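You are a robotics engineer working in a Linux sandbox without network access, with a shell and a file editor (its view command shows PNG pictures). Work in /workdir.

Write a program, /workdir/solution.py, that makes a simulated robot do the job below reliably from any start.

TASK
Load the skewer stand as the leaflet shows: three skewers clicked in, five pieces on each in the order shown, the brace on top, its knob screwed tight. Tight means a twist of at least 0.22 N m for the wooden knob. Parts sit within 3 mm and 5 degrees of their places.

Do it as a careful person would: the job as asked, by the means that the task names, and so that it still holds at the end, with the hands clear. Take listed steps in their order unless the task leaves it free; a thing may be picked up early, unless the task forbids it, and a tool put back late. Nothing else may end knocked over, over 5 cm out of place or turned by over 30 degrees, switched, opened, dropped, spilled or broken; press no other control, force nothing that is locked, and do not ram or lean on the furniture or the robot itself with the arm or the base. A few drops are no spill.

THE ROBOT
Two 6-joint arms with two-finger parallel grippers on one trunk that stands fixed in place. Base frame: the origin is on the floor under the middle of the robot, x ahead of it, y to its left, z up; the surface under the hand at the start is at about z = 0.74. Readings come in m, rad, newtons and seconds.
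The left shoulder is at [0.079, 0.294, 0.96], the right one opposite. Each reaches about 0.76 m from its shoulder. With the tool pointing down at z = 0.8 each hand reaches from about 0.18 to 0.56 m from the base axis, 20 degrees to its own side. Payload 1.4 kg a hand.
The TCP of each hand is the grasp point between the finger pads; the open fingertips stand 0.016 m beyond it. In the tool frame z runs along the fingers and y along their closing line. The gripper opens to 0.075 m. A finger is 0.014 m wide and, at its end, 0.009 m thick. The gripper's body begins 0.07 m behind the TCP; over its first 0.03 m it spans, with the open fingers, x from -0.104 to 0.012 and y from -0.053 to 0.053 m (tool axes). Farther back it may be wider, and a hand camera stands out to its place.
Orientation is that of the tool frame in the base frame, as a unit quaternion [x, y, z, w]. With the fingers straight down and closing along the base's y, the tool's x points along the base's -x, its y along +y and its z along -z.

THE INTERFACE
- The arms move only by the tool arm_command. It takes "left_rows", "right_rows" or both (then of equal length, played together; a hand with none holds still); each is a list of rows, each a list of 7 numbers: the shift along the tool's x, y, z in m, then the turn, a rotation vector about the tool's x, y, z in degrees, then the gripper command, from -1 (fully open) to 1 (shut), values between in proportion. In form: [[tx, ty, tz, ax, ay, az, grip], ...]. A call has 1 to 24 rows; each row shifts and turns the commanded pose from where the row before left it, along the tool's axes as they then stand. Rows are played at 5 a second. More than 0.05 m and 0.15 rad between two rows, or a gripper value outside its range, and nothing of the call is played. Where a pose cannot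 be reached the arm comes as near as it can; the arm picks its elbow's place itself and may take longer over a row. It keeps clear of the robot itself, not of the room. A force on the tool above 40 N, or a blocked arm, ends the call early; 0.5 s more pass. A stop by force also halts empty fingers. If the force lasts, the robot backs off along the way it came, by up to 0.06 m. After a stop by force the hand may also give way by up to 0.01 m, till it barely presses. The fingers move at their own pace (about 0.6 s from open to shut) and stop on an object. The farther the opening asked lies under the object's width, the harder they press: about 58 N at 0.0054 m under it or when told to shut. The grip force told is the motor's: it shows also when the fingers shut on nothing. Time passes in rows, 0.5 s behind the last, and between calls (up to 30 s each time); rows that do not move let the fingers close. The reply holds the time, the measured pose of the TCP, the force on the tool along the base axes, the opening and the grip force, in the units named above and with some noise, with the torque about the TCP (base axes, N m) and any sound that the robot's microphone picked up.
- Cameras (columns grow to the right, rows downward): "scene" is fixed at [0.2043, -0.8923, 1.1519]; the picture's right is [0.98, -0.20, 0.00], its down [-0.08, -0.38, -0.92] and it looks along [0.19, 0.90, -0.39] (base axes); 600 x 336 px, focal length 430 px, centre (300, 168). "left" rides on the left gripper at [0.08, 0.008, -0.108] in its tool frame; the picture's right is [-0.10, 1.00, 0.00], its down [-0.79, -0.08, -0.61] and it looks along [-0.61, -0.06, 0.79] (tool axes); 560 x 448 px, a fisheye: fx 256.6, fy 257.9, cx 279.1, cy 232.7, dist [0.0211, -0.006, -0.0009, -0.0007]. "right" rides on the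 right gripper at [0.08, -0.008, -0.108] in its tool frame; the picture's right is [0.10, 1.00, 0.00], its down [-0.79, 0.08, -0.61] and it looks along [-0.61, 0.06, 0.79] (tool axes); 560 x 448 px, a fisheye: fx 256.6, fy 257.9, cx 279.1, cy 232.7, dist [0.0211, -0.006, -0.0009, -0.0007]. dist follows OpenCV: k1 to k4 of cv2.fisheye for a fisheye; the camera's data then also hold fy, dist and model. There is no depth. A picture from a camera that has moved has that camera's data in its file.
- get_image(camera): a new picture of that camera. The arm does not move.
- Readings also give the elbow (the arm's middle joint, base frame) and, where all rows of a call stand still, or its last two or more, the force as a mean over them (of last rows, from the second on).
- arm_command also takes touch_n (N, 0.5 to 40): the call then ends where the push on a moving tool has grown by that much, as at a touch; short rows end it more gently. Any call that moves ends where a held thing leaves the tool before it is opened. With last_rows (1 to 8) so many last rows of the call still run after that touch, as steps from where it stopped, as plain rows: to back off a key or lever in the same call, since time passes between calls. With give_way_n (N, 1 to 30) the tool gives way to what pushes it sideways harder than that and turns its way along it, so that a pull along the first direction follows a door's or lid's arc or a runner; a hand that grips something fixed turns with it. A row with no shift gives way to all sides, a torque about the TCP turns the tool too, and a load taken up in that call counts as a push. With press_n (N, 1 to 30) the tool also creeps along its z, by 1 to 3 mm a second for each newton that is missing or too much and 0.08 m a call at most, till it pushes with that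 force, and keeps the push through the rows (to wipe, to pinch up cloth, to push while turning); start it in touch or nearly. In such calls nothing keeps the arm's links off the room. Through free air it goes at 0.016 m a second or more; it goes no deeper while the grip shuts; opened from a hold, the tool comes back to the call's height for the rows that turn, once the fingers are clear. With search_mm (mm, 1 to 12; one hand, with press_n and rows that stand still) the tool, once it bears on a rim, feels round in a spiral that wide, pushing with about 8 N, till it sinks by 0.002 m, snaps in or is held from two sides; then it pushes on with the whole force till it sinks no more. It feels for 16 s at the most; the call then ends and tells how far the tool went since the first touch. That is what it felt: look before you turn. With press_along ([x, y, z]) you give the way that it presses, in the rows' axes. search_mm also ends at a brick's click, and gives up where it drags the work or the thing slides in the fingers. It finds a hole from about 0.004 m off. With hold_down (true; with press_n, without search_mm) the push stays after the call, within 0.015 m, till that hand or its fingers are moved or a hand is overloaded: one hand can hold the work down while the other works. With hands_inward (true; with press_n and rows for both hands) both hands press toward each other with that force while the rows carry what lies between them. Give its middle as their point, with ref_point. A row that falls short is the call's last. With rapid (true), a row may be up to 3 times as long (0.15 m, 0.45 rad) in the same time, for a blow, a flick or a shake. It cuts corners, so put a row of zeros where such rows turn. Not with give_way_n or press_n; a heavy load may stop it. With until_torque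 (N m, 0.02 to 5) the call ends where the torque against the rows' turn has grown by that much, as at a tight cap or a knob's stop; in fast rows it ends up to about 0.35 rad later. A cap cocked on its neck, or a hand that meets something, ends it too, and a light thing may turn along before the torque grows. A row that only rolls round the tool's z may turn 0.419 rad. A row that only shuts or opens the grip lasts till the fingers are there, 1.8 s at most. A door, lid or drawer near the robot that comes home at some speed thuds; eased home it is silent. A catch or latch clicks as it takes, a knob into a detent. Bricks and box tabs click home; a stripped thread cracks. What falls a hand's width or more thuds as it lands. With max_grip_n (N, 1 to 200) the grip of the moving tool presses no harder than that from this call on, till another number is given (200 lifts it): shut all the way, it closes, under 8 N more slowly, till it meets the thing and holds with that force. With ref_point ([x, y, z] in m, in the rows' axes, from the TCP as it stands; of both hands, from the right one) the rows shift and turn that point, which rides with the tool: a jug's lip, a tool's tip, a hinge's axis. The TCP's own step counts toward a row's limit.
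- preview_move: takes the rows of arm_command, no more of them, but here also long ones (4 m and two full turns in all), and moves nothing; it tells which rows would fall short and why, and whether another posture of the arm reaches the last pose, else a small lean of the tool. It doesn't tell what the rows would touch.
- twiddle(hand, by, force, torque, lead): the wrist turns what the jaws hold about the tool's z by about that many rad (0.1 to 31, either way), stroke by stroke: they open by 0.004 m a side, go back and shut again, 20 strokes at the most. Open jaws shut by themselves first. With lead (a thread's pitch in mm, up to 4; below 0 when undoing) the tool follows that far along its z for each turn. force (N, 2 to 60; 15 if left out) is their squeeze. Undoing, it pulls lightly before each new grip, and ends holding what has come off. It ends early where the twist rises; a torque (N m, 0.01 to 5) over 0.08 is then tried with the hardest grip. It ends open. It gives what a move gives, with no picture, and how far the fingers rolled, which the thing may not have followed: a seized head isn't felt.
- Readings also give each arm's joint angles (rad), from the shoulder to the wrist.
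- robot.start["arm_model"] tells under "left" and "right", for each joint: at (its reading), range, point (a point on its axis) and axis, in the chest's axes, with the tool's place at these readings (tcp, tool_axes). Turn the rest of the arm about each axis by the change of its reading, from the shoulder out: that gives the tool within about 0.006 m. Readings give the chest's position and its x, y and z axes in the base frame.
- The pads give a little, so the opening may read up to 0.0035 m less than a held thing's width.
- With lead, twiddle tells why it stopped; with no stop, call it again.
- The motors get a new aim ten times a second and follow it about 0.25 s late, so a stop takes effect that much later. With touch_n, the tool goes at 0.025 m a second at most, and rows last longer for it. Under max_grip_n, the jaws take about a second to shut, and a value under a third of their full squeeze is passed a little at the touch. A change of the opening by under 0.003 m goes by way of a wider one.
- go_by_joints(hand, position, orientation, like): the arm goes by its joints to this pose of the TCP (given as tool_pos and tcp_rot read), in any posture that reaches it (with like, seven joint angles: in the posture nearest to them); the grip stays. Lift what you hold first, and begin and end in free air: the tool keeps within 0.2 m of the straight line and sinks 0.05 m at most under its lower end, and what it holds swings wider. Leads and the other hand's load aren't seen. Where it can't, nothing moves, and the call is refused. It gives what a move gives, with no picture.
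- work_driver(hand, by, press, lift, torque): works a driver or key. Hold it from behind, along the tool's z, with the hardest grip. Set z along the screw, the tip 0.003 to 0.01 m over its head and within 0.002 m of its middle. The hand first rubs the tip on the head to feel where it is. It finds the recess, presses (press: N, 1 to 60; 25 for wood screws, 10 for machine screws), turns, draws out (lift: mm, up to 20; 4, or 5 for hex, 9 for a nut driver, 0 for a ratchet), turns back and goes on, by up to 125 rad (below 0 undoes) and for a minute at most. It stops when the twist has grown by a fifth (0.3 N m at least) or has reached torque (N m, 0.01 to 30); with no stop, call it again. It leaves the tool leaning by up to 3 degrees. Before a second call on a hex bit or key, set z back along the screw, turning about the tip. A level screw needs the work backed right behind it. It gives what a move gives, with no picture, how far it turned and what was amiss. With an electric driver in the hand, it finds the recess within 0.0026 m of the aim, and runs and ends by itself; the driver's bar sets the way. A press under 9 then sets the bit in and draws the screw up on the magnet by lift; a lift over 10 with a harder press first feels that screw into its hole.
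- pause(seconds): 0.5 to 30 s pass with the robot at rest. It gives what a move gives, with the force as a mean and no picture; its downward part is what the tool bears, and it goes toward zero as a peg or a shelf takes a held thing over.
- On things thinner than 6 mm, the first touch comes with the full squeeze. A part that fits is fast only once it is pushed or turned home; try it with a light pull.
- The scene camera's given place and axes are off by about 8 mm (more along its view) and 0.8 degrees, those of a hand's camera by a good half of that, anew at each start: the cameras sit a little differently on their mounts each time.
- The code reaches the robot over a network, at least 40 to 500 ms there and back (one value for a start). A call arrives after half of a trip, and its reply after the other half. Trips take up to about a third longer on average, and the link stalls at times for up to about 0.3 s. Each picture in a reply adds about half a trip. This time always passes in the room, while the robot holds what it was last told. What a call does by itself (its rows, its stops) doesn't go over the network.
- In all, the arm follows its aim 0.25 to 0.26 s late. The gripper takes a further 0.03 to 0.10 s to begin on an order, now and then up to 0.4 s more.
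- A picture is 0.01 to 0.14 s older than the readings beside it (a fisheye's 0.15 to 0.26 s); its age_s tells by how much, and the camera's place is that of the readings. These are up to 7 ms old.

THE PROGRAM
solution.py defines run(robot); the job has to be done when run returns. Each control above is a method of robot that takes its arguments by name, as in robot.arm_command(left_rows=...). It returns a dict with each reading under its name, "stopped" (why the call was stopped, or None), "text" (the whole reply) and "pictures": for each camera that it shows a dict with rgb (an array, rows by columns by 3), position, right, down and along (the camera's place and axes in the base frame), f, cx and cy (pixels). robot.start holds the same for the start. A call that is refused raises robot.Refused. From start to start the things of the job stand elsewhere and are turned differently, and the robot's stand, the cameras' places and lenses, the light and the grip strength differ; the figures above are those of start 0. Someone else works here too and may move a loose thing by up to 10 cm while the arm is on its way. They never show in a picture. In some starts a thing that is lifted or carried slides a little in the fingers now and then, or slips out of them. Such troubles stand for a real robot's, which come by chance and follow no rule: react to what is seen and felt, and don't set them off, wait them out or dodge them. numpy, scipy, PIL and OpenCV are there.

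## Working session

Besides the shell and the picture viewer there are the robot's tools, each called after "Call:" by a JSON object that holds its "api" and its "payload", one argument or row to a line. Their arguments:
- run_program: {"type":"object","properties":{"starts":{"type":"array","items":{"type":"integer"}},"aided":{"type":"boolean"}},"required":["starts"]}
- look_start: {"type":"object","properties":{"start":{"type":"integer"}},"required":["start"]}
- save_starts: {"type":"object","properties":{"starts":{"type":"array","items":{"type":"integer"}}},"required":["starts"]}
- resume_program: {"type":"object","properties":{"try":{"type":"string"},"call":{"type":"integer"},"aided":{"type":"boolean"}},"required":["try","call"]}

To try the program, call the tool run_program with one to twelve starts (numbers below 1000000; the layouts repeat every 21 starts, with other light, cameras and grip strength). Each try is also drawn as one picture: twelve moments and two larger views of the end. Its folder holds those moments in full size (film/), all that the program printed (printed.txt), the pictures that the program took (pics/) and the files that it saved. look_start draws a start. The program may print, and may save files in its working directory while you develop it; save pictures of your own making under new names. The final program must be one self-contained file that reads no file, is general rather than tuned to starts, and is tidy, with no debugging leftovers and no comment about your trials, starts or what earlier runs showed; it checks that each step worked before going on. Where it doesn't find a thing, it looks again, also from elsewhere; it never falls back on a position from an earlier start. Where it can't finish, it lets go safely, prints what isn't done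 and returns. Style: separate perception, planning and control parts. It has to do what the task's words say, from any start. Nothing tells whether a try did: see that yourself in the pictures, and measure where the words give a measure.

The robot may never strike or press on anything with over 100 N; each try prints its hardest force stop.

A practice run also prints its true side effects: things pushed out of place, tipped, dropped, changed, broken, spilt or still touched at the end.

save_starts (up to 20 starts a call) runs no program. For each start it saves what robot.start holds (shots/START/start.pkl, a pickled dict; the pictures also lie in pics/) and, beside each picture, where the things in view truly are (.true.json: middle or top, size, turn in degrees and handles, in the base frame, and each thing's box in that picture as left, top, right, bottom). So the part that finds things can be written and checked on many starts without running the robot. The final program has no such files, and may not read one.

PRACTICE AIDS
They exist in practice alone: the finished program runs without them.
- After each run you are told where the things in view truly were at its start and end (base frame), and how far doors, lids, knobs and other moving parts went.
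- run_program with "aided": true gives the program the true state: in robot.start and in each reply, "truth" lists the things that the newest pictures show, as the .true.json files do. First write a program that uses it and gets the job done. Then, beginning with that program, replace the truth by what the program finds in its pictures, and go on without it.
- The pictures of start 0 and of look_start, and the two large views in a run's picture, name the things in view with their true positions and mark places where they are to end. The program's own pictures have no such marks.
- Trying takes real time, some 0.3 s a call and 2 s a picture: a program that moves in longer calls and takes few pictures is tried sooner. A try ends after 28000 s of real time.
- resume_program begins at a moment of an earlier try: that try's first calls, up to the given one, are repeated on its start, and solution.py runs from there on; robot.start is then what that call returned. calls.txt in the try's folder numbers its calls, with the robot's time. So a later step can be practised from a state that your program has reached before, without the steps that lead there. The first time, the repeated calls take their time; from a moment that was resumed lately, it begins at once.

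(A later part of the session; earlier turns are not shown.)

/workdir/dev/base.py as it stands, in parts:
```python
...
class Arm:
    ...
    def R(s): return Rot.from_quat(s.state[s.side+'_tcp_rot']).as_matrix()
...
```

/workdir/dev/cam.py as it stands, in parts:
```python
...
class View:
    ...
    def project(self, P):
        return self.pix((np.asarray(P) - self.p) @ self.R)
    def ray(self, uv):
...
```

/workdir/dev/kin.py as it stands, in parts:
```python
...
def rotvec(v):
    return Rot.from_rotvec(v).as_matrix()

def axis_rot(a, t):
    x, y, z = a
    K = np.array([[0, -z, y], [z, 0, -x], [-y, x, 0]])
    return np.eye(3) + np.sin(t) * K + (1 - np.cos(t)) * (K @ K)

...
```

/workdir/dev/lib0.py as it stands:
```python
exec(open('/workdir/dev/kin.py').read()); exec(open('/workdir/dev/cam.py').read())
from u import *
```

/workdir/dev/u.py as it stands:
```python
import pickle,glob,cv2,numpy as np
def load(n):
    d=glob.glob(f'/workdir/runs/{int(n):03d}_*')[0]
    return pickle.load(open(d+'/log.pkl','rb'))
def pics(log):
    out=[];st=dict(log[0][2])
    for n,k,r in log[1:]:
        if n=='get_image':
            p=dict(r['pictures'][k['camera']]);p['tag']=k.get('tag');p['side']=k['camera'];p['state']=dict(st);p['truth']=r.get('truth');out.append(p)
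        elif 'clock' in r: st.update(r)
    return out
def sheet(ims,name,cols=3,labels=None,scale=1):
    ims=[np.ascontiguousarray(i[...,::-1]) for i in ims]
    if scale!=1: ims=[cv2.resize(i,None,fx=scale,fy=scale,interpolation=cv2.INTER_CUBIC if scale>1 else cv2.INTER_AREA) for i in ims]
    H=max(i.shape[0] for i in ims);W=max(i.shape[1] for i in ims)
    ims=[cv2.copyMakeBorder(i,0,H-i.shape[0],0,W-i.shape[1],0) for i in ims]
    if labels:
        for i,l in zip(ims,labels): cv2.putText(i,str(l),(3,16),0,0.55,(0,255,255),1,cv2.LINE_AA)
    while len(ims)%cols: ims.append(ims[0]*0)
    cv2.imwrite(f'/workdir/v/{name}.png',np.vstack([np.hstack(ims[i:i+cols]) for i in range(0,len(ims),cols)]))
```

View /workdir/v/a.png

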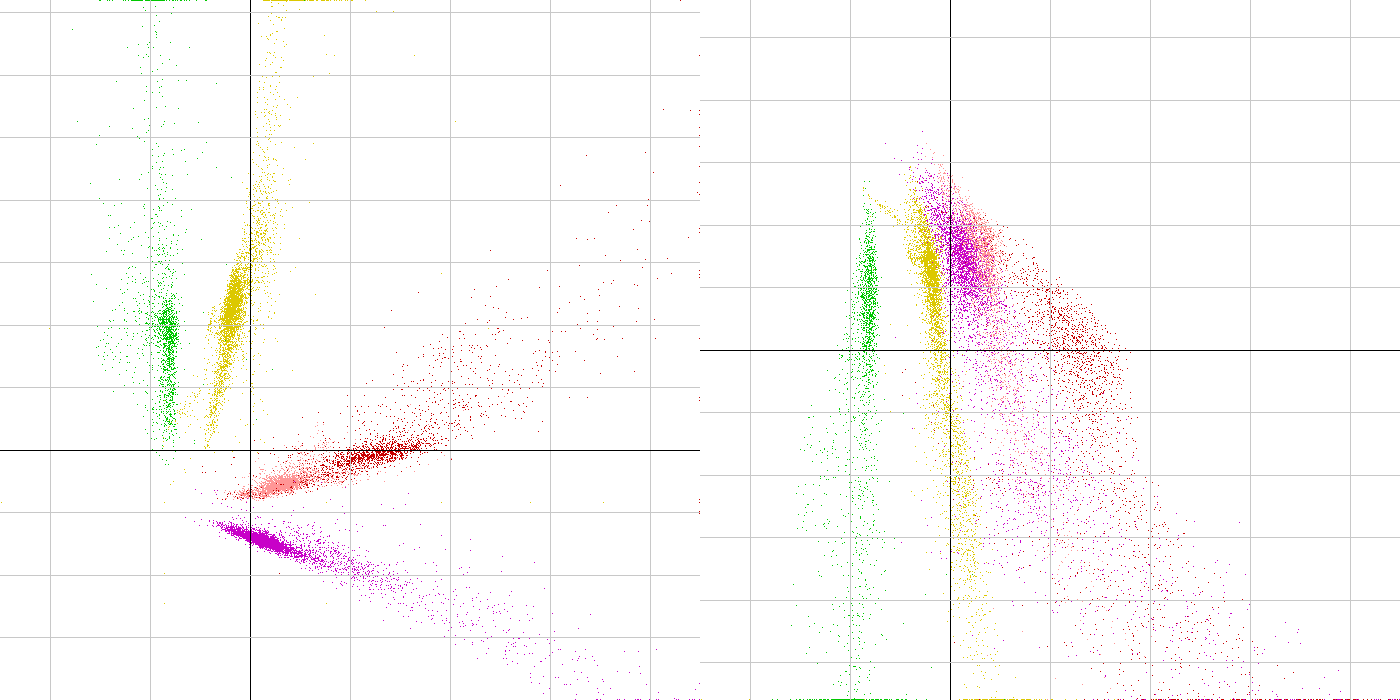

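```bash
cd /workdir/dev; cat > hs.py <<'E'
from lib0 import *
def hs(rgb):
    g=np.median(rgb[385:445,230:330].reshape(-1,3).astype(float),0) 
    g=rgb[385:445,230:330].reshape(-1,3).astype(float).mean(0)
    L=np.log(cv2.GaussianBlur(rgb.astype(np.float32),(0,0),0.7)+3)-np.log(g+3)
    a=L[...,0]-L[...,1]+0.0;b=L[...,1]-L[...,2]-0.02
    return np.degrees(np.arctan2(b,a)),np.hypot(a,b),L.mean(2)
def show(rgb):
    h,s,l=hs(rgb)
    H=((h+60)*2%360/2).astype(np.uint8)
    return cv2.cvtColor(np.dstack([H,np.full_like(H,255),(np.clip(s/0.6,0,1)*255).astype(np.uint8)]),cv2.COLOR_HSV2RGB)
if __name__=='__main__':
    P=pics(load(5))
    ims=[P[i]['rgb'] for i in [1,9,24]]+[pickle.load(open(f'../shots/{s}/start.pkl','rb'))['pictures']['right']['rgb'] for s in [3,10,14]]
    ims=[i for i in ims]
    sheet([show(i)[:330] for i in ims],'a',3,scale=1.15)
    h,s,l=hs(P[1]['rgb'])
    for n,(x,y) in dict(knob=(208,165),table=(170,170),wood=(120,60),brass=(233,97),tray=(250,60),white=(450,70),brace=(82,42)).items(): print(n,h[y,x],s[y,x],l[y,x])
E
python3 hs.py
```

```text
knob 38.61069480804482 0.4749737636468427 0.30106027409449404
table 44.8302317092121 0.277036936532219 0.44559438511744326
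wood 53.33771915946412 0.15588393418199495 0.8196786988279738
brass 74.35331952926197 1.0571632903836543 0.5262107003233352
tray 27.283999074358498 0.03561900896765691 -0.001075749744820757
white 87.46359013203146 0.09284145065877793 1.321497196803641
brace 62.349247775369015 0.11750695540892868 0.9124449837706008
```

View /workdir/v/a.png

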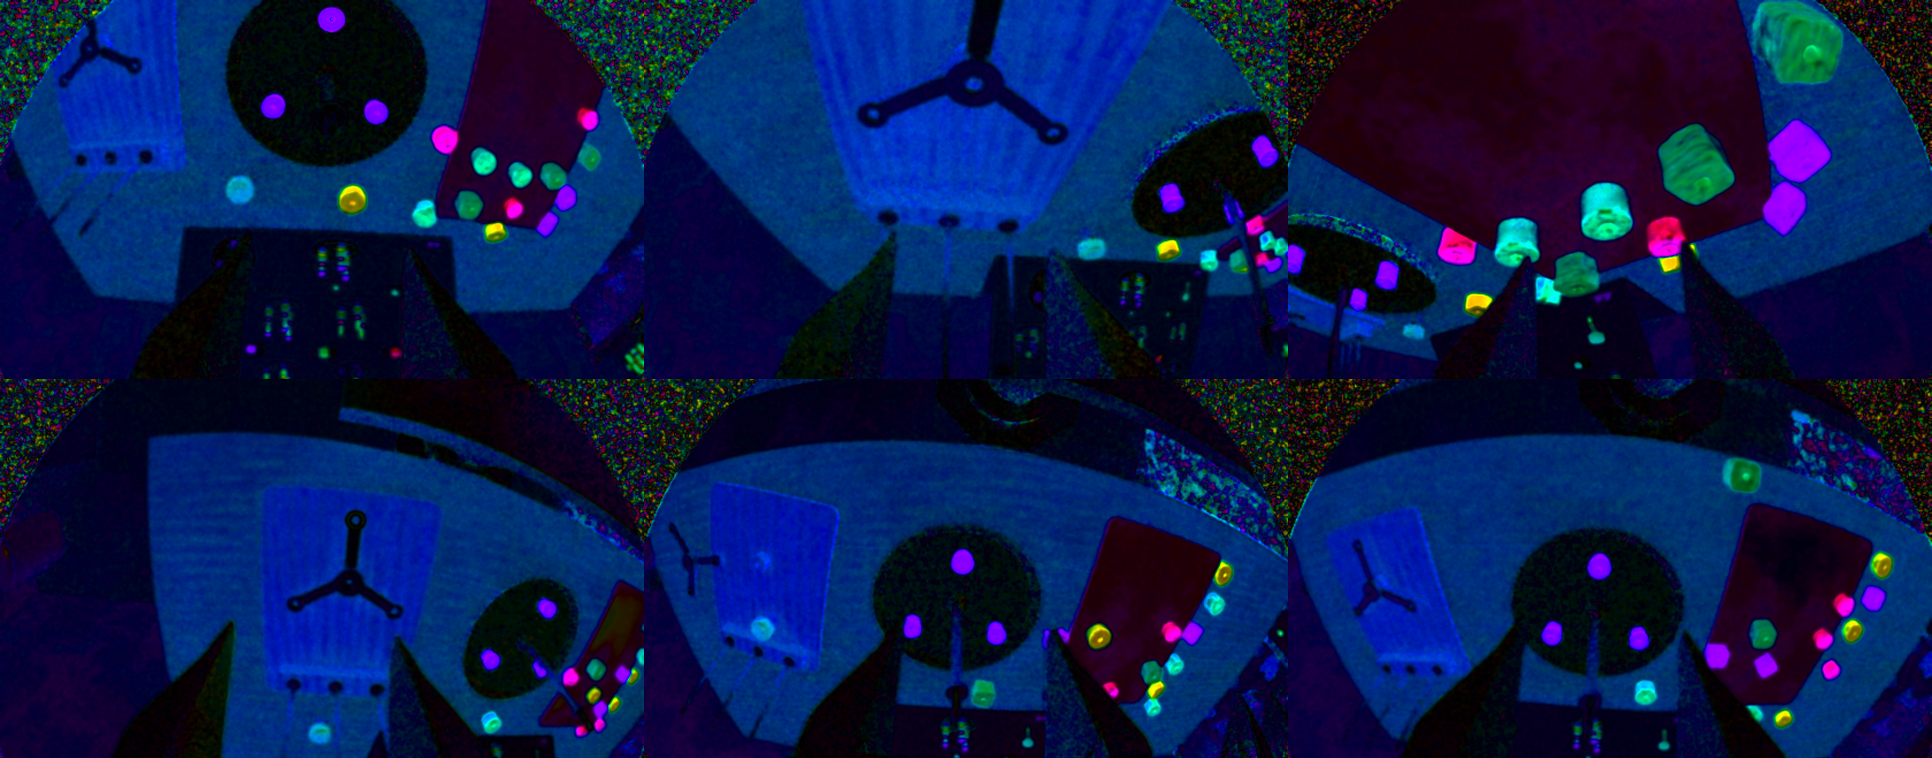

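```bash
cd /workdir/dev
cat > g1.py <<'E'
from lib0 import *
from scipy.optimize import least_squares
from hs import hs
def ring(r,z,n=48,c=(0,0)):
    t=np.arange(n)*2*np.pi/n
    return np.stack([c[0]+r*np.cos(t),c[1]+r*np.sin(t),np.full(n,z)],1)
def classes(rgb):
    h,s,l=hs(rgb)
    ok=rgb.max(2)>12
    yy,xx=np.mgrid[:448,:560]; ok&=np.hypot(xx-279,yy-232)<275
    M={'red':(h>-70)&(h<0)&(s>0.17),'pork':(h>3)&(h<32)&(s>0.2)&(s<0.45),'smo':(h>3)&(h<32)&(s>=0.42),'pic':(h>85)&(h<120)&(s>0.35),'pin':(h>66)&(h<=85)&(s>0.5)}
    return {k:cv2.morphologyEx((m&ok).astype(np.uint8),cv2.MORPH_OPEN,np.ones((3,3))) for k,m in M.items()}
P=pics(load(5))
truth=P[0]['truth']
def moved(v0,x):
    import copy
    v=copy.copy(v0);v.p=v0.p+x[:3];v.R=rotvec(x[3:6])@v0.R;return v
obs=[]
for i,p in enumerate(P):
    if p['tag']=='gap': continue
    v=View(p);C=classes(p['rgb']);C['pork']=C['smo']=C['pork']|C['smo']
    pts=[]
    T=[(t['name'],np.array(t['centre'])) for t in truth[2:]]+[('pin-sock%d'%k,np.array([0.365+0.065*np.cos(a),-0.12+0.065*np.sin(a),0.753])) for k,a in enumerate(np.radians([180,60,-60]))]
    B={}
    for k,m in C.items():
        m=cv2.morphologyEx(m,cv2.MORPH_CLOSE,np.ones((3,3)))
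        n,lab,stt,cen=cv2.connectedComponentsWithStats(m);B[k]=[(cen[j],stt[j,4]) for j in range(1,n) if stt[j,4]>60]
    best=None
    for ax in np.radians(np.arange(-9,9.1,1.5)):
      for ay in np.radians(np.arange(-9,9.1,1.5)):
        w=moved(v,np.r_[0,0,0,v.R@[ax,ay,0]]);sc=0;m=[]
        for n,X in T:
            k=[k for k in C if n.startswith(k)][0];u=w.project(X)
            if not B[k]: continue
            d=[np.linalg.norm(b[0]-u) for b in B[k]];j=np.argmin(d)
            ar=np.pi*((0.0115 if 'sock' in n else 0.017)*257/np.linalg.norm(X-v.p))**2
            if d[j]<14 and 0.6<B[k][j][1]/ar<1.6: sc+=np.exp(-d[j]**2/100);m.append((X,B[k][j][0]))
        if best is None or sc>best[0]: best=(sc,m)
    m=best[1]
    if len(m)<5: print(i,p['tag'],'few');continue
    X=np.array([a for a,b in m]);U=np.array([b for a,b in m])
    r=least_squares(lambda x:np.r_[(moved(v,x).project(X)-U).ravel(),x[:3]/0.05],np.zeros(6),loss='soft_l1',f_scale=0.7,x_scale=0.01)
    w=moved(v,r.x);st=p['state'];sd=p['side'];R=Rot.from_quat(st[sd+'_tcp_rot']).as_matrix();tp=np.array(st[sd+'_tool_pos'])
    tcp=w.p+rotvec(r.x[3:])@(tp-v.p)
    print(i,sd,p['tag'],len(m),'res %.2f'%np.median(np.abs(r.fun)),'dTCP(tool)',(R.T@(tcp-tp)*1000).round(1),'base',((tcp-tp)*1000).round(1),'rot(tool)',np.degrees(R.T@r.x[3:]).round(2),np.round(st[sd+'_joint angles'],2))
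    obs.append((i,r.x))
pickle.dump(dict(obs),open('pose5.pkl','wb'))
E
python3 g1.py
```

```text
0 right a 16 res 0.19 dTCP(tool) [ 1.5 -6.1  6.7] base [-1.4 -6.1 -6.7] rot(tool) [-0.71  0.83  2.6 ] [0.49 0.19 0.   1.57 1.38 1.57 0.49]
1 right b 15 res 0.29 dTCP(tool) [ 5.6 -4.7  6.6] base [-4.3 -4.7 -7.5] rot(tool) [-0.44  0.49  2.1 ] [0.47 0.46 0.   1.19 1.32 1.65 0.47]
2 right c 13 res 0.25 dTCP(tool) [ 2.2 -7.7  7.1] base [ 3.  -7.1 -7.4] rot(tool) [-1.03  1.43  2.41] [ 0.49  0.46  0.    1.34  1.18  1.57 -0.04]
3 right d 12 res 0.64 dTCP(tool) [ 4.7 -4.7  5.3] base [ 1.  -4.8 -6.9] rot(tool) [-1.11  1.03  2.08] [ 0.34  0.05  0.    1.9   0.68  1.48 -0.15]
4 right e 11 res 0.37 dTCP(tool) [ 9.4 -7.7  5.1] base [  1.3  -8.1 -10.2] rot(tool) [-0.96  0.23  2.21] [ 0.39 -0.35  0.    2.34  0.36  1.47 -0.1 ]
5 right f 9 res 0.30 dTCP(tool) [ 7.  -3.9  8.3] base [  1.5  -5.2 -10.2] rot(tool) [-1.75 -1.02  1.96] [ 0.14 -0.08  0.    1.97  1.03  1.3  -0.88]
6 right g 9 res 0.32 dTCP(tool) [ 2.4 -1.9  5.2] base [-2.4 -1.9 -5.2] rot(tool) [-1.13 -0.59  1.85] [-0.27  0.09  0.    1.8   1.24  1.57 -0.28]
7 right brace 7 res 0.33 dTCP(tool) [ 1.2 -8.1  6.1] base [-1.3 -8.1 -6.1] rot(tool) [-1.93 -0.19  1.95] [-0.3   0.16  0.    2.2   0.79  1.57 -0.29]
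8 right brace2 7 res 0.36 dTCP(tool) [7.5 1.  3.1] base [-6.   1.  -5.4] rot(tool) [ 0.03 -0.58  3.59] [-0.38 -0.06  0.    2.58  0.31  1.44 -0.36]
9 right skew 6 res 0.46 dTCP(tool) [ 2.2 -4.5 11.2] base [  3.9  -4.5 -10.8] rot(tool) [-1.61 -0.81  1.94] [-0.34 -0.13  0.    2.48  0.28  1.4  -0.3 ]
10 skew2 few
11 right h 9 res 0.35 dTCP(tool) [ 4.6 -4.4  3.7] base [-3.9 -4.4 -4.4] rot(tool) [-0.91 -0.44  2.19] [-0.27  0.04  0.    1.8   1.13  1.53 -0.27]
12 right knob 11 res 0.32 dTCP(tool) [ 3.7 -8.   0.2] base [-3.6 -8.  -0.8] rot(tool) [-0.67  0.2   2.  ] [0.13 0.49 0.   1.24 1.24 1.59 0.12]
13 right knob2 8 res 0.27 dTCP(tool) [  1.5 -10.5   5.6] base [  2.3 -10.3  -5.7] rot(tool) [-1.06  0.78  2.03] [0.18 0.59 0.   1.55 0.65 1.58 0.01]
14 right leaf 9 res 0.40 dTCP(tool) [ 4.6 -4.4 -3.5] base [-4.8 -5.3  1.2] rot(tool) [-0.19  0.63  1.74] [ 0.18  0.53  0.    1.2   0.97  1.57 -0.  ]
15 leaf2 few
16 right i 12 res 0.26 dTCP(tool) [ 3.7 -6.7  3.5] base [-2.3 -6.7 -4.5] rot(tool) [-0.35  0.69  1.93] [0.26 0.36 0.   1.36 1.09 1.66 0.25]
17 right j 10 res 0.19 dTCP(tool) [-1.2 -3.7  8.6] base [ 1.3 -3.7 -8.6] rot(tool) [-1.84 -0.29  1.86] [-0.42  0.06  0.    1.76  1.32  1.57 -0.43]
22 left la 11 res 0.33 dTCP(tool) [10.   7.3  7.9] base [-6.8 10.3 -8. ] rot(tool) [-1.8   0.74  4.9 ] [0.41 0.57 0.   1.16 1.4  1.57 0.06]
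23 lb few
24 left lc 7 res 0.35 dTCP(tool) [9.6 8.7 8.7] base [ -0.7   9.5 -12.4] rot(tool) [-1.63  1.69  5.25] [0.4  0.35 0.   2.14 0.13 1.59 0.04]
25 left ld 5 res 0.27 dTCP(tool) [11.6  7.8 12.3] base [  3.3   7.1 -16.9] rot(tool) [-1.3   1.28  5.35] [ 0.41  0.26  0.    2.43 -0.34  1.61  0.04]
26 left le 8 res 0.31 dTCP(tool) [19.7  4.8  8.4] base [ -5.5  11.1 -18.1] rot(tool) [-2.36  0.68  5.86] [ 0.63  0.2   0.    1.76  0.58  1.53 -0.06]
27 lf few
28 lg few
29 lh few
```

```bash
cd /workdir/dev; cat > edge.py <<'E'
import copy
from scipy.optimize import least_squares
def ring(r, z, n=40):
    t = np.arange(n) * 2 * np.pi / n
    return np.stack([r * np.cos(t), r * np.sin(t), np.full(n, float(z))], 1)
def lathe(*profile, n=40):
    return np.vstack([ring(r, z, n) for r, z in profile])
def ramp(x, lo, hi):
    return np.clip((x - lo) / (hi - lo), 0, 1)
def sample(img, uv):
    uv = uv.astype(np.float32)
    return cv2.remap(img, uv[..., 0], uv[..., 1], cv2.INTER_LINEAR, borderMode=cv2.BORDER_REPLICATE)
class Pic(View):
    def __init__(self, pic):
        View.__init__(self, pic)
        self.img = self.rgb.astype(np.float32)
        grey = self.img[385:445, 230:330].reshape(-1, 3).mean(0)
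        L = np.log(cv2.GaussianBlur(self.img, (0, 0), 0.7) + 3) - np.log(grey + 3)
        a, b = L[..., 0] - L[..., 1], L[..., 1] - L[..., 2] - 0.02
        self.hue, self.sat, self.lum = np.degrees(np.arctan2(b, a)), np.hypot(a, b), L.mean(2)
        self.maps = {}
    def map(self, kind):
        if kind not in self.maps:
            h, s, l = self.hue, self.sat, self.lum
            band = lambda a, b, c, d: ramp(h, a, b) * ramp(h, d, c)
            self.maps[kind] = dict(
                onion=lambda: band(-80, -60, -8, 4) * ramp(s, 0.10, 0.2),
                pork=lambda: band(-5, 5, 28, 38) * ramp(s, 0.12, 0.22),
                sausage=lambda: band(-5, 5, 30, 40) * ramp(s, 0.2, 0.4),
                pickle=lambda: band(78, 86, 115, 130) * ramp(s, 0.22, 0.42),
                pineapple=lambda: band(60, 68, 84, 90) * ramp(s, 0.3, 0.55),
                brass=lambda: band(50, 62, 86, 95) * ramp(s, 0.3, 0.7),
                dark=lambda: ramp(s, 0.24, 0.12) * ramp(l, 0.55, 0.3),
                steel=lambda: ramp(s, 0.3, 0.15) * ramp(l, 0.0, 0.3),
            )[kind]().astype(np.float32)
        return self.maps[kind]
    def moved(self, x):
        v = copy.copy(self); v.p = self.p + x[:3]; v.R = rotvec(x[3:6]) @ self.R
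        return v
def outline(view, X, spacing=3.0):
    """weights (i,j,t) of points on the silhouette of the convex hull of X, and outward normals"""
    d = X - view.p
    w = d.mean(0); w /= np.linalg.norm(w)
    e1 = np.cross(w, view.R[:, 1]); e1 /= np.linalg.norm(e1); e2 = np.cross(w, e1)
    flat = np.stack([d @ e1, d @ e2], 1) / np.maximum(d @ w, 1e-3)[:, None]
    i = cv2.convexHull((flat * 1000).astype(np.float32), returnPoints=False)[:, 0]
    j = np.roll(i, -1)
    u = view.project(X)
    s = np.r_[0, np.cumsum(np.linalg.norm(u[j] - u[i], axis=1))]
    at = np.linspace(0, s[-1], int(np.clip(s[-1] / spacing, 16, 120)), endpoint=False)
    k = np.searchsorted(s, at, 'right') - 1
    t = ((at - s[k]) / (s[k + 1] - s[k]))[:, None]
    i, j = i[k], j[k]
    P = X[i] * (1 - t) + X[j] * t
    uv = view.project(P)
    g = view.project(P + 0.01 * (X[j] - X[i])) - uv
    n = np.stack([g[:, 1], -g[:, 0]], 1) / np.linalg.norm(g, axis=1)[:, None]
    n *= np.sign(np.sum(n * (uv - uv.mean(0))))
    return (i, j, t), uv, n
def find_edges(view, F, uv, n, reach, least=0.35):
    s = np.arange(-reach - 3, reach + 3.01, 0.5)
    prof = sample(F, uv[:, None] + n[:, None] * s[None, :, None])
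    c = np.cumsum(np.pad(prof, ((0, 0), (1, 0))), 1)
    m = np.arange(6, len(s) - 6)
    step = ((c[:, m] - c[:, m - 6]) - (c[:, m + 7] - c[:, m + 1])) / 6
    best = np.argmax(step - 0.25 * (s[m] / reach) ** 2, 1)
    strength = step[np.arange(len(uv)), best]
    at = s[m][best]
    o = np.arange(-3, 3.01, 0.5)
    for _ in range(2):
        rgb = sample(view.img, uv[:, None] + n[:, None] * (at[:, None] + o)[..., None])
        inner, outer = rgb[:, :3].mean(1), rgb[:, -3:].mean(1)
        d = inner - outer
        dd = (d * d).sum(1) + 1e-6
        alpha = np.clip(np.einsum('nsc,nc->ns', rgb[:, 2:-2] - outer[:, None], d) / dd[:, None], 0, 1)
        at = at + np.clip(alpha.sum(1) * 0.5 - 2.25, -1, 1) * (dd > 100)
    e = uv + n * at[:, None]
    ok = (strength > least) & (np.hypot(*(e - view.c).T) < 272) & (e[:, 1] > 3) & (e[:, 1] < 330)
    return e, ok
def draw(view, items, crop=None, k=3):
    im = cv2.resize(view.rgb, None, fx=k, fy=k, interpolation=cv2.INTER_CUBIC)
    for uv, col in items:
        for u in np.atleast_2d(uv): cv2.circle(im, (int((u[0] + .5) * k), int((u[1] + .5) * k)), 1, col, -1)
    if crop is not None:
        x, y, r = [int(c * k) for c in crop]; im = cv2.getRectSubPix(im, (2 * r, 2 * r), (x, y))
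    return im
E
cat >> lib0.py <<'E'
exec(open('/workdir/dev/edge.py').read())
E
cat > g2.py <<'E'
from lib0 import *
P=pics(load(5));truth=P[0]['truth'];pose=pickle.load(open('pose5.pkl','rb'))
ids=[0,1,2,3,4,5,6,7,8,9,11,12,13,14,16,17,22,24,25,26]
V=[Pic(P[i]) for i in ids]
def rbox(w,h,rc,re):
    out=[]
    for dr,z in [(re,-h/2),(re*.29,-h/2+re*.29),(0,-h/2+re),(0,h/2-re),(re*.29,h/2-re*.29),(re,h/2)]:
        for q in range(4):
            for t in np.linspace(0,np.pi/2,7):
                a=q*np.pi/2+t;c=(w/2-rc)*np.sqrt(2)
                out.append([c*np.cos(q*np.pi/2+np.pi/4)+(rc-dr)*np.cos(a),c*np.sin(q*np.pi/2+np.pi/4)+(rc-dr)*np.sin(a),z])
    return np.array(out)
def rcyl(w,h,re): return lathe(*[(w/2-dr,z) for dr,z in [(re,-h/2),(re*.29,-h/2+re*.29),(0,-h/2+re),(0,h/2-re),(re*.29,h/2-re*.29),(re,h/2)]])
G=dict(a=65,sr=10,sz=764,sb=744,rr=105,rz=756,rb=97,cx=365,cy=-120,yaw=0,
 onion_w=34,onion_h=18,onion_e=2,pickle_w=28,pickle_h=19,pickle_e=2,sausage_w=30,sausage_h=23,sausage_e=2,pork_w=30,pork_h=27,pork_e=2,pork_c=5,pineapple_w=30,pineapple_h=20,pineapple_e=2,pineapple_c=5)
K=list(G);g0=np.array([G[k] for k in K],float)
T=[t for t in truth[2:] if t['tilt']==0]
def parts(g,dp):
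    G=dict(zip(K,g/1000));c=np.array([G['cx'],G['cy'],0]);o=[]
    o.append(('dark',lathe((G['rr'],G['rz']),(G['rr'],G['rz']-0.002),(G['rb'],0.74),n=96)+c))
    for a in np.radians([180,60,-60])+G['yaw']: o.append(('brass',lathe((G['sr'],G['sb']),(G['sr'],G['sz']))+c+G['a']*np.array([np.cos(a),np.sin(a),0])))
    S={k:(rbox(G[k+'_w'],G[k+'_h'],G[k+'_c'],G[k+'_e']) if k+'_c' in G else rcyl(G[k+'_w'],G[k+'_h'],G[k+'_e'])) for k in ['onion','pork','pickle','sausage','pineapple']}
    for t,d in zip(T,dp):
        k=[k for k in S if k in t['name']][0]
        o.append((k,S[k]@axis_rot((0,0,1),np.radians(t['yaw'])).T+[t['centre'][0]+d[0]/1000,t['centre'][1]+d[1]/1000,t['foot_top_z'][0]+G[k+'_h']/2]))
    return o
x=np.r_[g0,np.zeros(2*len(T)),np.concatenate([pose[i]*1000 for i in ids])];ng=len(g0);nd=ng+2*len(T)
for it,reach in enumerate([5,3,2,2]):
    O=parts(x[:ng],x[ng:nd].reshape(-1,2));off=np.cumsum([0]+[len(X) for _,X in O]);E=[]
    for vi,v0 in enumerate(V):
        v=v0.moved(x[nd+6*vi:nd+6*vi+6]/1000);e=[]
        for oi,(k,X) in enumerate(O):
            if np.linalg.norm(v.project(X.mean(0))-v.c)>260 and oi: continue
            (i,j,t),uv,n=outline(v,X);p,ok=find_edges(v,v.map(k),uv,n,reach)
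            if ok.mean()>0.5 or oi==0: e.append((i[ok]+off[oi],j[ok]+off[oi],t[ok],p[ok],n[ok],np.full(ok.sum(),oi)))
        E.append([np.concatenate(c) for c in zip(*e)])
    def res(x):
        X=np.vstack([X for _,X in parts(x[:ng],x[ng:nd].reshape(-1,2))]);r=[]
        for vi,(i,j,t,p,n,_) in enumerate(E):
            r.append(((V[vi].moved(x[nd+6*vi:nd+6*vi+6]/1000).project(X[i]*(1-t)+X[j]*t)-p)*n).sum(1))
        return np.concatenate(r+[x[ng:nd]*2,(x[:ng]-g0)*0.1])
    r=least_squares(res,x,loss='cauchy',f_scale=0.5,max_nfev=8,diff_step=None);x=r.x
    print(it,len(r.fun),np.median(np.abs(r.fun)))
print({k:round(float(a),2) for k,a in zip(K,x)});print(x[ng:nd].round(1))
pickle.dump({i:x[nd+6*vi:nd+6*vi+6]/1000 for vi,i in enumerate(ids)},open('pose5b.pkl','wb'))
O=parts(x[:ng],x[ng:nd].reshape(-1,2));ims=[]
for vi in [4,17]:
    v=V[vi].moved(x[nd+6*vi:nd+6*vi+6]/1000)
    ims.append(draw(v,[(outline(v,X)[1],(0,255,255)) for k,X in O]+[(E[vi][3],(255,0,0))])[:760])
sheet(ims,'a',1)
E
time python3 g2.py
```

```text
0 5908 0.4897730059601728
1 5798 0.3186932986008342
2 5733 0.2667050792926482
3 5753 0.26528099725051724
{'a': 63.8, 'sr': 10.65, 'sz': 765.31, 'sb': 745.15, 'rr': 107.29, 'rz': 758.06, 'rb': 80.5, 'cx': 365.38, 'cy': -120.01, 'yaw': -0.13, 'onion_w': 33.23, 'onion_h': 16.7, 'onion_e': -0.38, 'pickle_w': 28.6, 'pickle_h': 18.06, 'pickle_e': 0.37, 'sausage_w': 30.87, 'sausage_h': 22.37, 'sausage_e': 0.49, 'pork_w': 30.37, 'pork_h': 26.21, 'pork_e': 0.73, 'pork_c': 7.47, 'pineapple_w': 30.13, 'pineapple_h': 20.33, 'pineapple_e': 1.06, 'pineapple_c': 4.79}
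[ 0.1  0.  -0.8 -0.1  0.   0.1 -0.1  0.   0.  -0.2  0.1 -0.1 -0.1  0.2
  0.1  0.1  0.1 -0.2  0.2  0.2 -0.  -0.1 -0.3  0.3]
real	0m43.582s
user	0m46.617s
sys	0m0.878s
```

View /workdir/v/a.png

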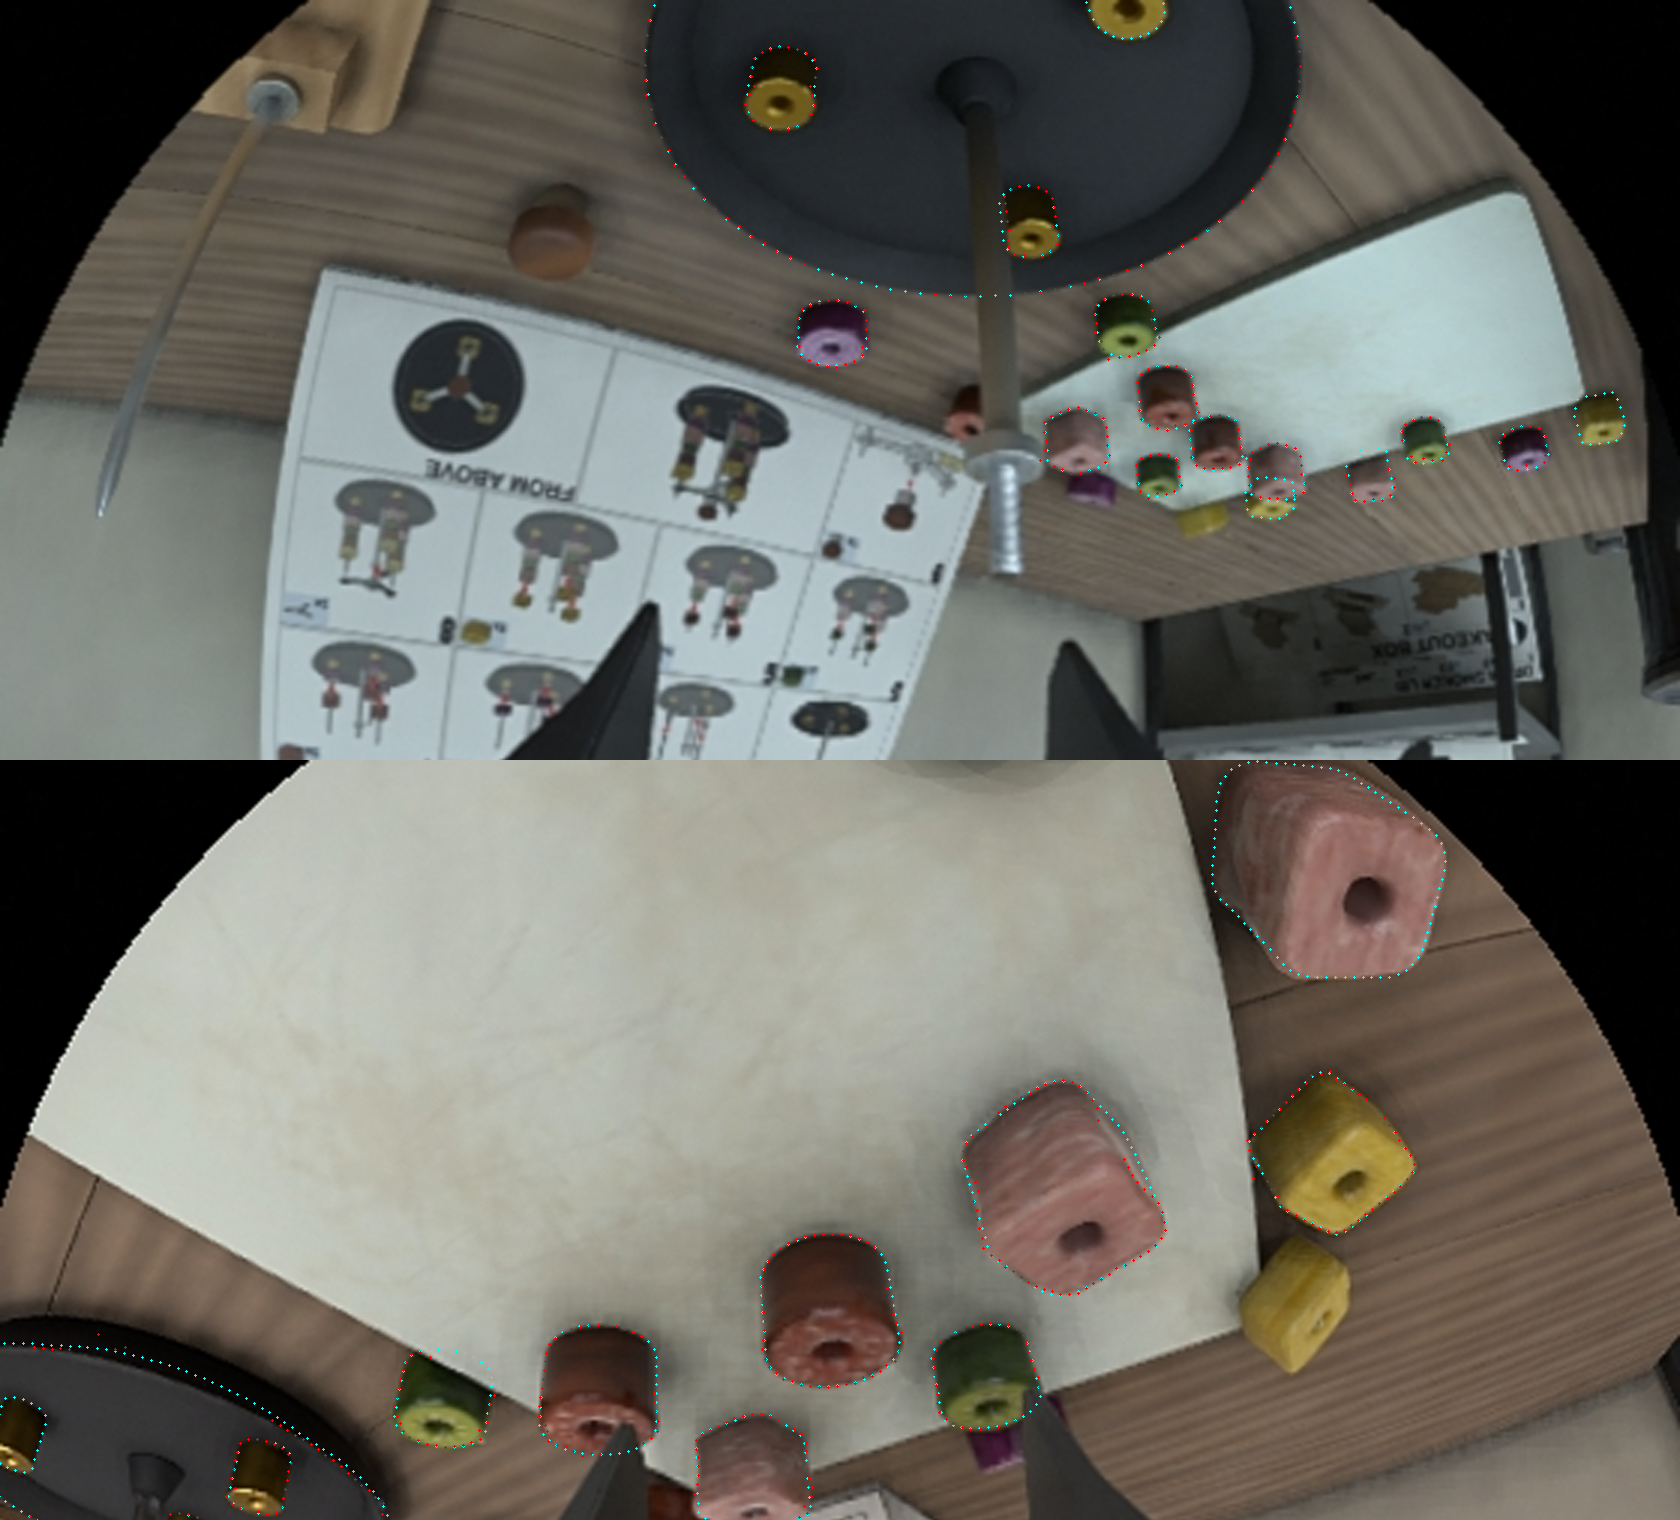

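```bash
cd /workdir/dev; cat >> edge.py <<'E'
def any_edges(view, uv, n, reach, least=8):
    s = np.arange(-reach - 1, reach + 1.01, 0.25)
    rgb = sample(view.img, uv[:, None] + n[:, None] * s[None, :, None])
    g = np.linalg.norm(rgb[:, 6:] - rgb[:, :-6], axis=2); s = s[3:-3]
    w = g * (1 - 0.4 * (s / reach) ** 2)
    k = np.clip(np.argmax(w, 1), 1, len(s) - 2); r = np.arange(len(uv))
    near = np.exp(-0.5 * ((s - s[k][:, None]) / 1.0) ** 2) * g ** 2
    at = (near * s).sum(1) / (near.sum(1) + 1e-9)
    e = uv + n * at[:, None]
    return e, (g[r, k] > least) & (np.hypot(*(e - view.c).T) < 272) & (e[:, 1] > 3) & (e[:, 1] < 345)
E
cat > g3.py <<'E'
from lib0 import *
P=pics(load(5));pose=pickle.load(open('pose5b.pkl','rb'))
V={i:Pic(P[i]).moved(x) for i,x in pose.items()}
def tri(obs):
    A=np.zeros((3,3));b=np.zeros(3)
    for i,u in obs:
        d=V[i].ray(np.array(u,float));M=np.eye(3)-np.outer(d,d);A+=M;b+=M@V[i].p
    X=np.linalg.solve(A,b);print(X.round(4),[np.linalg.norm(V[i].project(X)-u).round(1) for i,u in obs]);return X
# collars (near-stand, middle, far)
c1=tri([(4,(91,33)),(9,(317,197)),(13,(127,50)),(1,(127,136)),(2,(99,64))])
c2=tri([(9,(264,192)),(1,(96,137)),(2,(66,48))])
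tip=tri([(4,(33,172)),(1,(72,231)),(0,(109,308))])
kn=tri([(4,(184,80)),(13,(286,130)),(1,(208,165)),(2,(169,138)),(9,(388,213))])
hub=tri([(7,(275,196)),(8,(278,196)),(9,(286,73)),(17,(305,144))])
r1=tri([(7,(285,110)),(8,(295,103)),(17,(313,91))])
G=dict(px=365.38,py=-120,shr=11,shz=898,shb=894,postr=5,stud=4,top=922,
 kx=kn[0]*1e3,ky=kn[1]*1e3,kr=17,k0=755,k1=764,kr2=13,k2=769,
 bx=hub[0]*1e3,by=hub[1]*1e3,byaw=-70,ba=64,hr=13,h0=766,h1=780,hole=4.5,rr=9,r0=770,r1=776,rh=4,aw=5,
 cx=c2[0]*1e3,cy=c2[1]*1e3,cd=np.linalg.norm(c1-c2)*1e3,cyaw=-70,cr=9,c1=c2[2]*1e3,sk=3,tip=tip[2]*1e3,cone=12)
K=list(G);g0=np.array([G[k] for k in K])
def parts(g):
    G=dict(zip(K,g/1000));c=np.array([G['px'],G['py'],0]);o=[]
    o.append(('sh',lathe((G['shr'],G['shz']),(G['shr'],G['shb']))+c))
    o.append(('stud',lathe((G['stud'],G['shz']),(G['stud'],G['top']-0.001),(G['stud']-0.001,G['top']))+c))
    o.append(('post',lathe((G['postr'],0.765),(G['postr'],G['shb']))+c))
    o.append(('knob',lathe((G['kr'],G['k0']),(G['kr'],G['k1']),(G['kr2'],G['k2']))+[G['kx'],G['ky'],0]))
    b=np.array([G['bx'],G['by'],0])
    o.append(('hub',lathe((G['hr'],G['h0']),(G['hr'],G['h1']))+b));o.append(('hole',ring(G['hole'],G['h1'])+b));o.append(('hubtop',ring(G['hr'],G['h1'])+b))
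    for a in np.radians([180,60,-60])+G['byaw']:
        M=axis_rot((0,0,1),a);e=b+M[:,0]*G['ba']
        o.append(('ring',ring(G['rr'],G['r1'])+e));o.append(('rh',ring(G['rh'],G['r1'])+e))
        o.append(('arm',np.array([[x,y,z] for x in (0.016,0.052) for y in (-G['aw'],G['aw']) for z in (G['r0'],G['r1'])])@M.T+b))
    for k in (-1,0,1):
        e=np.array([G['cx']-k*G['cd']*np.sin(G['cyaw']),G['cy']+k*G['cd']*np.cos(G['cyaw']),0])
        o.append(('collar',ring(G['cr'],G['c1'])+e))
        o.append(('skewer',lathe((G['sk'],G['c1']+0.01),(G['sk'],G['tip']-G['cone']),(0.0005,G['tip']))+e))
    return o
x=g0.copy()
for reach in [3,2,2,1.5]:
    O=parts(x);off=np.cumsum([0]+[len(X) for _,X in O]);E=[]
    for vi,v in V.items():
        e=[]
        for oi,(k,X) in enumerate(O):
            m=X.mean(0);u=v.project(m)
            if np.linalg.norm(u-v.c)>255 or u[1]<0 or np.linalg.norm(m-v.p)>0.33: continue
            (i,j,t),uv,n=outline(v,X,2);p,ok=any_edges(v,uv,n,reach)
            e.append((i[ok]+off[oi],j[ok]+off[oi],t[ok],p[ok],n[ok]))
        if e: E.append([vi]+[np.concatenate(c) for c in zip(*e)])
    def res(x):
        X=np.vstack([X for _,X in parts(x)])
        return np.concatenate([((V[vi].project(X[i]*(1-t)+X[j]*t)-p)*n).sum(1) for vi,i,j,t,p,n in E]+[(x-g0)*0.2])
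    r=least_squares(res,x,loss='cauchy',f_scale=0.5,max_nfev=10);x=r.x
print({k:round(float(a),2) for k,a in zip(K,x)})
O=parts(x);ims=[]
for vi,c in [(8,(280,170,90)),(9,(265,260,90)),(4,(320,130,75)),(4,(70,95,90)),(24,(50,300,90)),(9,(390,200,45))]:
    v=V[vi];ims.append(cv2.resize(draw(v,[(outline(v,X,2)[1],(0,255,255)) for k,X in O if np.linalg.norm(v.project(X.mean(0))-v.c)<280],c,4),(600,600),interpolation=cv2.INTER_AREA))
sheet(ims,'a',3)
E
time python3 g3.py
```

```text
[ 0.4451 -0.3341  0.7746] [np.float64(0.4), np.float64(1.5), np.float64(0.5), np.float64(0.7), np.float64(1.1)]
[ 0.4412 -0.3901  0.7733] [np.float64(1.8), np.float64(0.4), np.float64(1.4)]
[ 0.4911 -0.363   0.914 ] [np.float64(10.8), np.float64(0.4), np.float64(7.4)]
[ 0.503  -0.2208  0.7615] [np.float64(1.5), np.float64(4.7), np.float64(1.4), np.float64(0.7), np.float64(0.6)]
[ 0.3006 -0.3803  0.775 ] [np.float64(0.9), np.float64(1.1), np.float64(0.8), np.float64(1.4)]
[ 0.2341 -0.3764  0.7701] [np.float64(1.0), np.float64(1.1), np.float64(1.1)]
{'px': 364.66, 'py': -120.72, 'shr': 9.92, 'shz': 894.63, 'shb': 893.75, 'postr': 4.82, 'stud': 3.78, 'top': 920.4, 'kx': 501.1, 'ky': -221.15, 'kr': 16.64, 'k0': 756.91, 'k1': 773.66, 'kr2': 13.0, 'k2': 769.0, 'bx': 298.29, 'by': -381.04, 'byaw': -59.83, 'ba': 63.52, 'hr': 14.88, 'h0': 778.26, 'h1': 778.46, 'hole': 4.59, 'rr': 7.34, 'r0': 768.82, 'r1': 774.7, 'rh': 4.89, 'aw': 5.57, 'cx': 441.07, 'cy': -390.95, 'cd': 54.79, 'cyaw': -75.76, 'cr': 9.49, 'c1': 774.68, 'sk': 2.93, 'tip': 914.7, 'cone': 10.68}
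real	0m11.986s
user	0m13.165s
sys	0m0.494s
```

View /workdir/v/a.png

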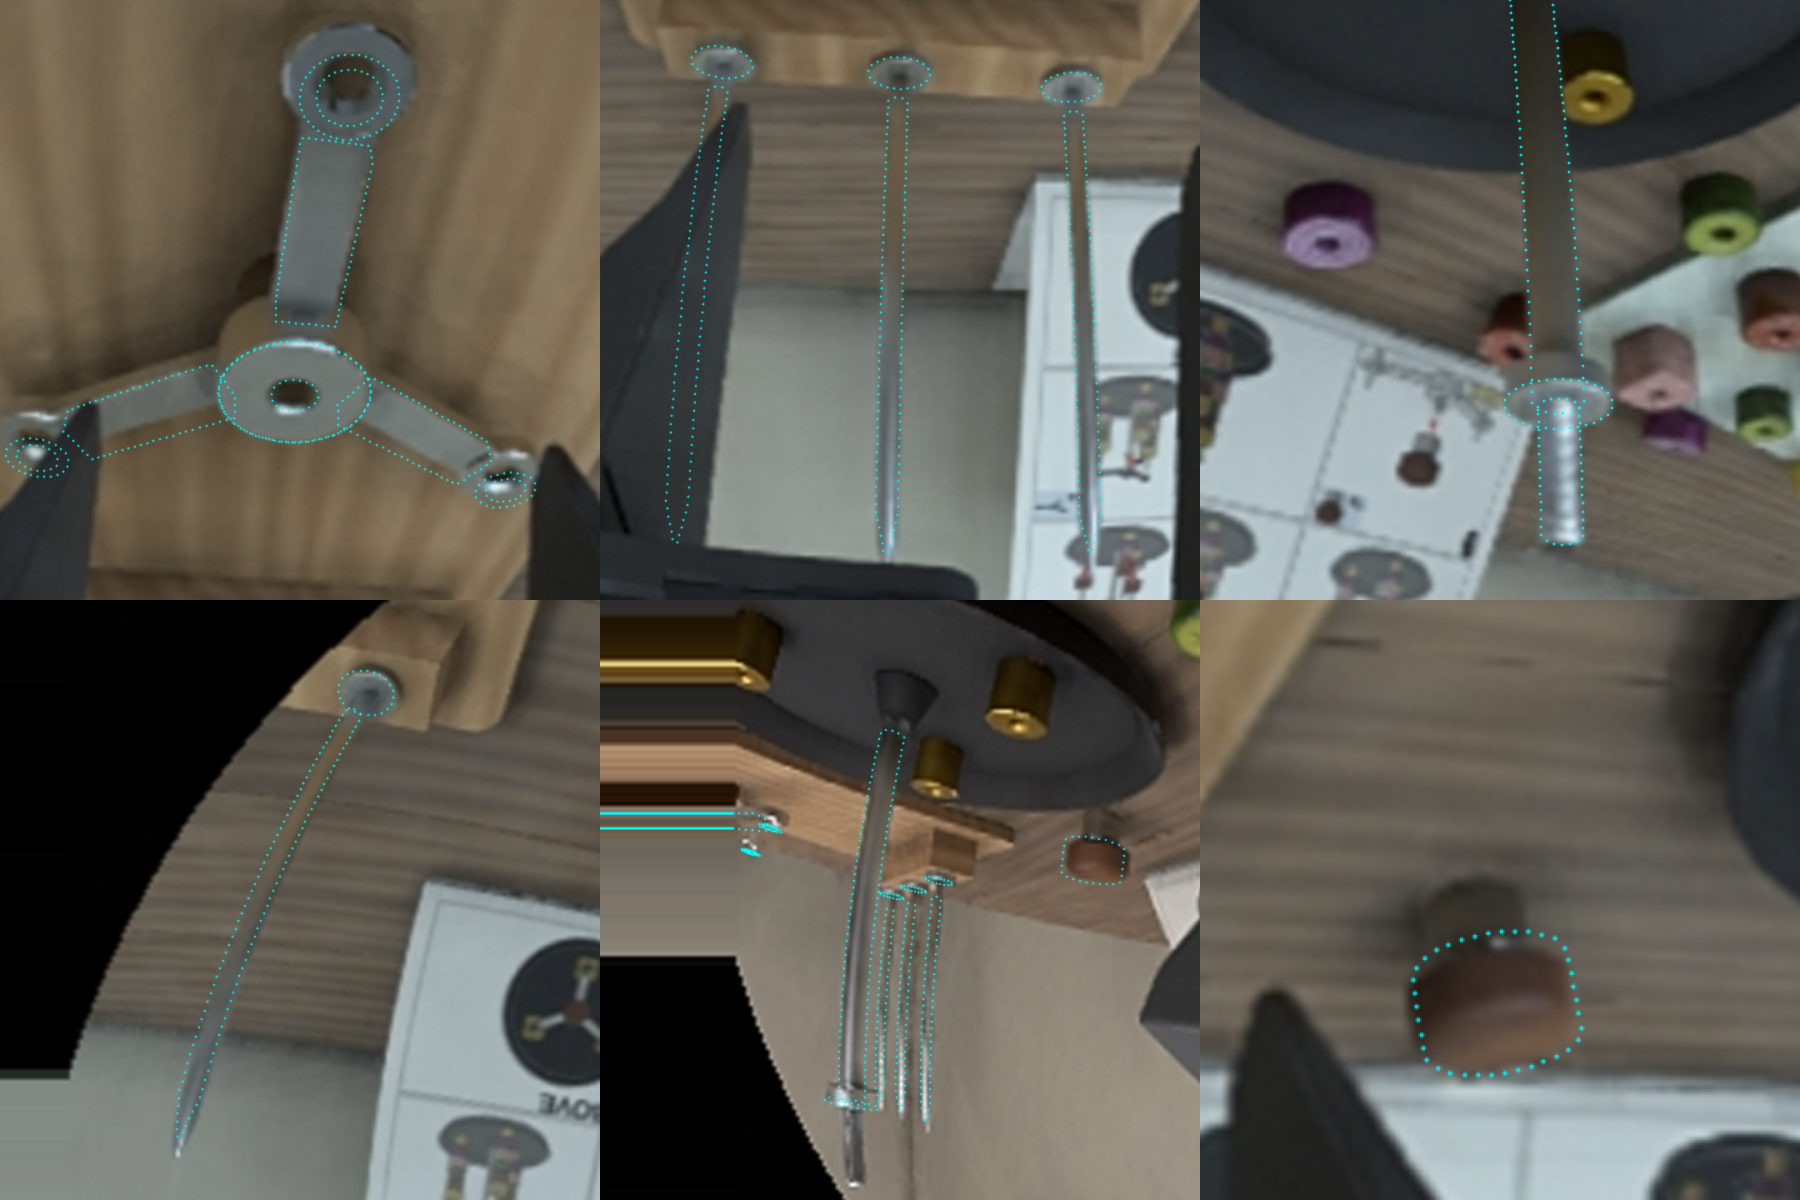

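```bash
cd /workdir/dev
cat > g4.py <<'E'
from lib0 import *
P=pics(load(5))
ims=[]
for i in [4,10,19,21]:
    p=P[i];v=View(p);st=p['state'];sd=p['side'];R=Rot.from_quat(st[sd+'_tcp_rot']).as_matrix();tp=np.array(st[sd+'_tool_pos']);g=st[sd+'_finger_gap']/2
    pts=np.array([[x,s*g,z] for s in (-1,1) for x in (0.0,0.007) for z in (0.016,0,-0.02,-0.04,-0.06,-0.07)])
    im=draw(v,[(v.project(pts@R.T+tp),(0,255,255))],None,3).astype(float)
    im=(255*(im/255)**0.55).astype(np.uint8)
    ims.append(im[560:1180,300:1400])
sheet(ims,'a',2,scale=0.85)
E
python3 g4.py
```

```text
(no output)
```

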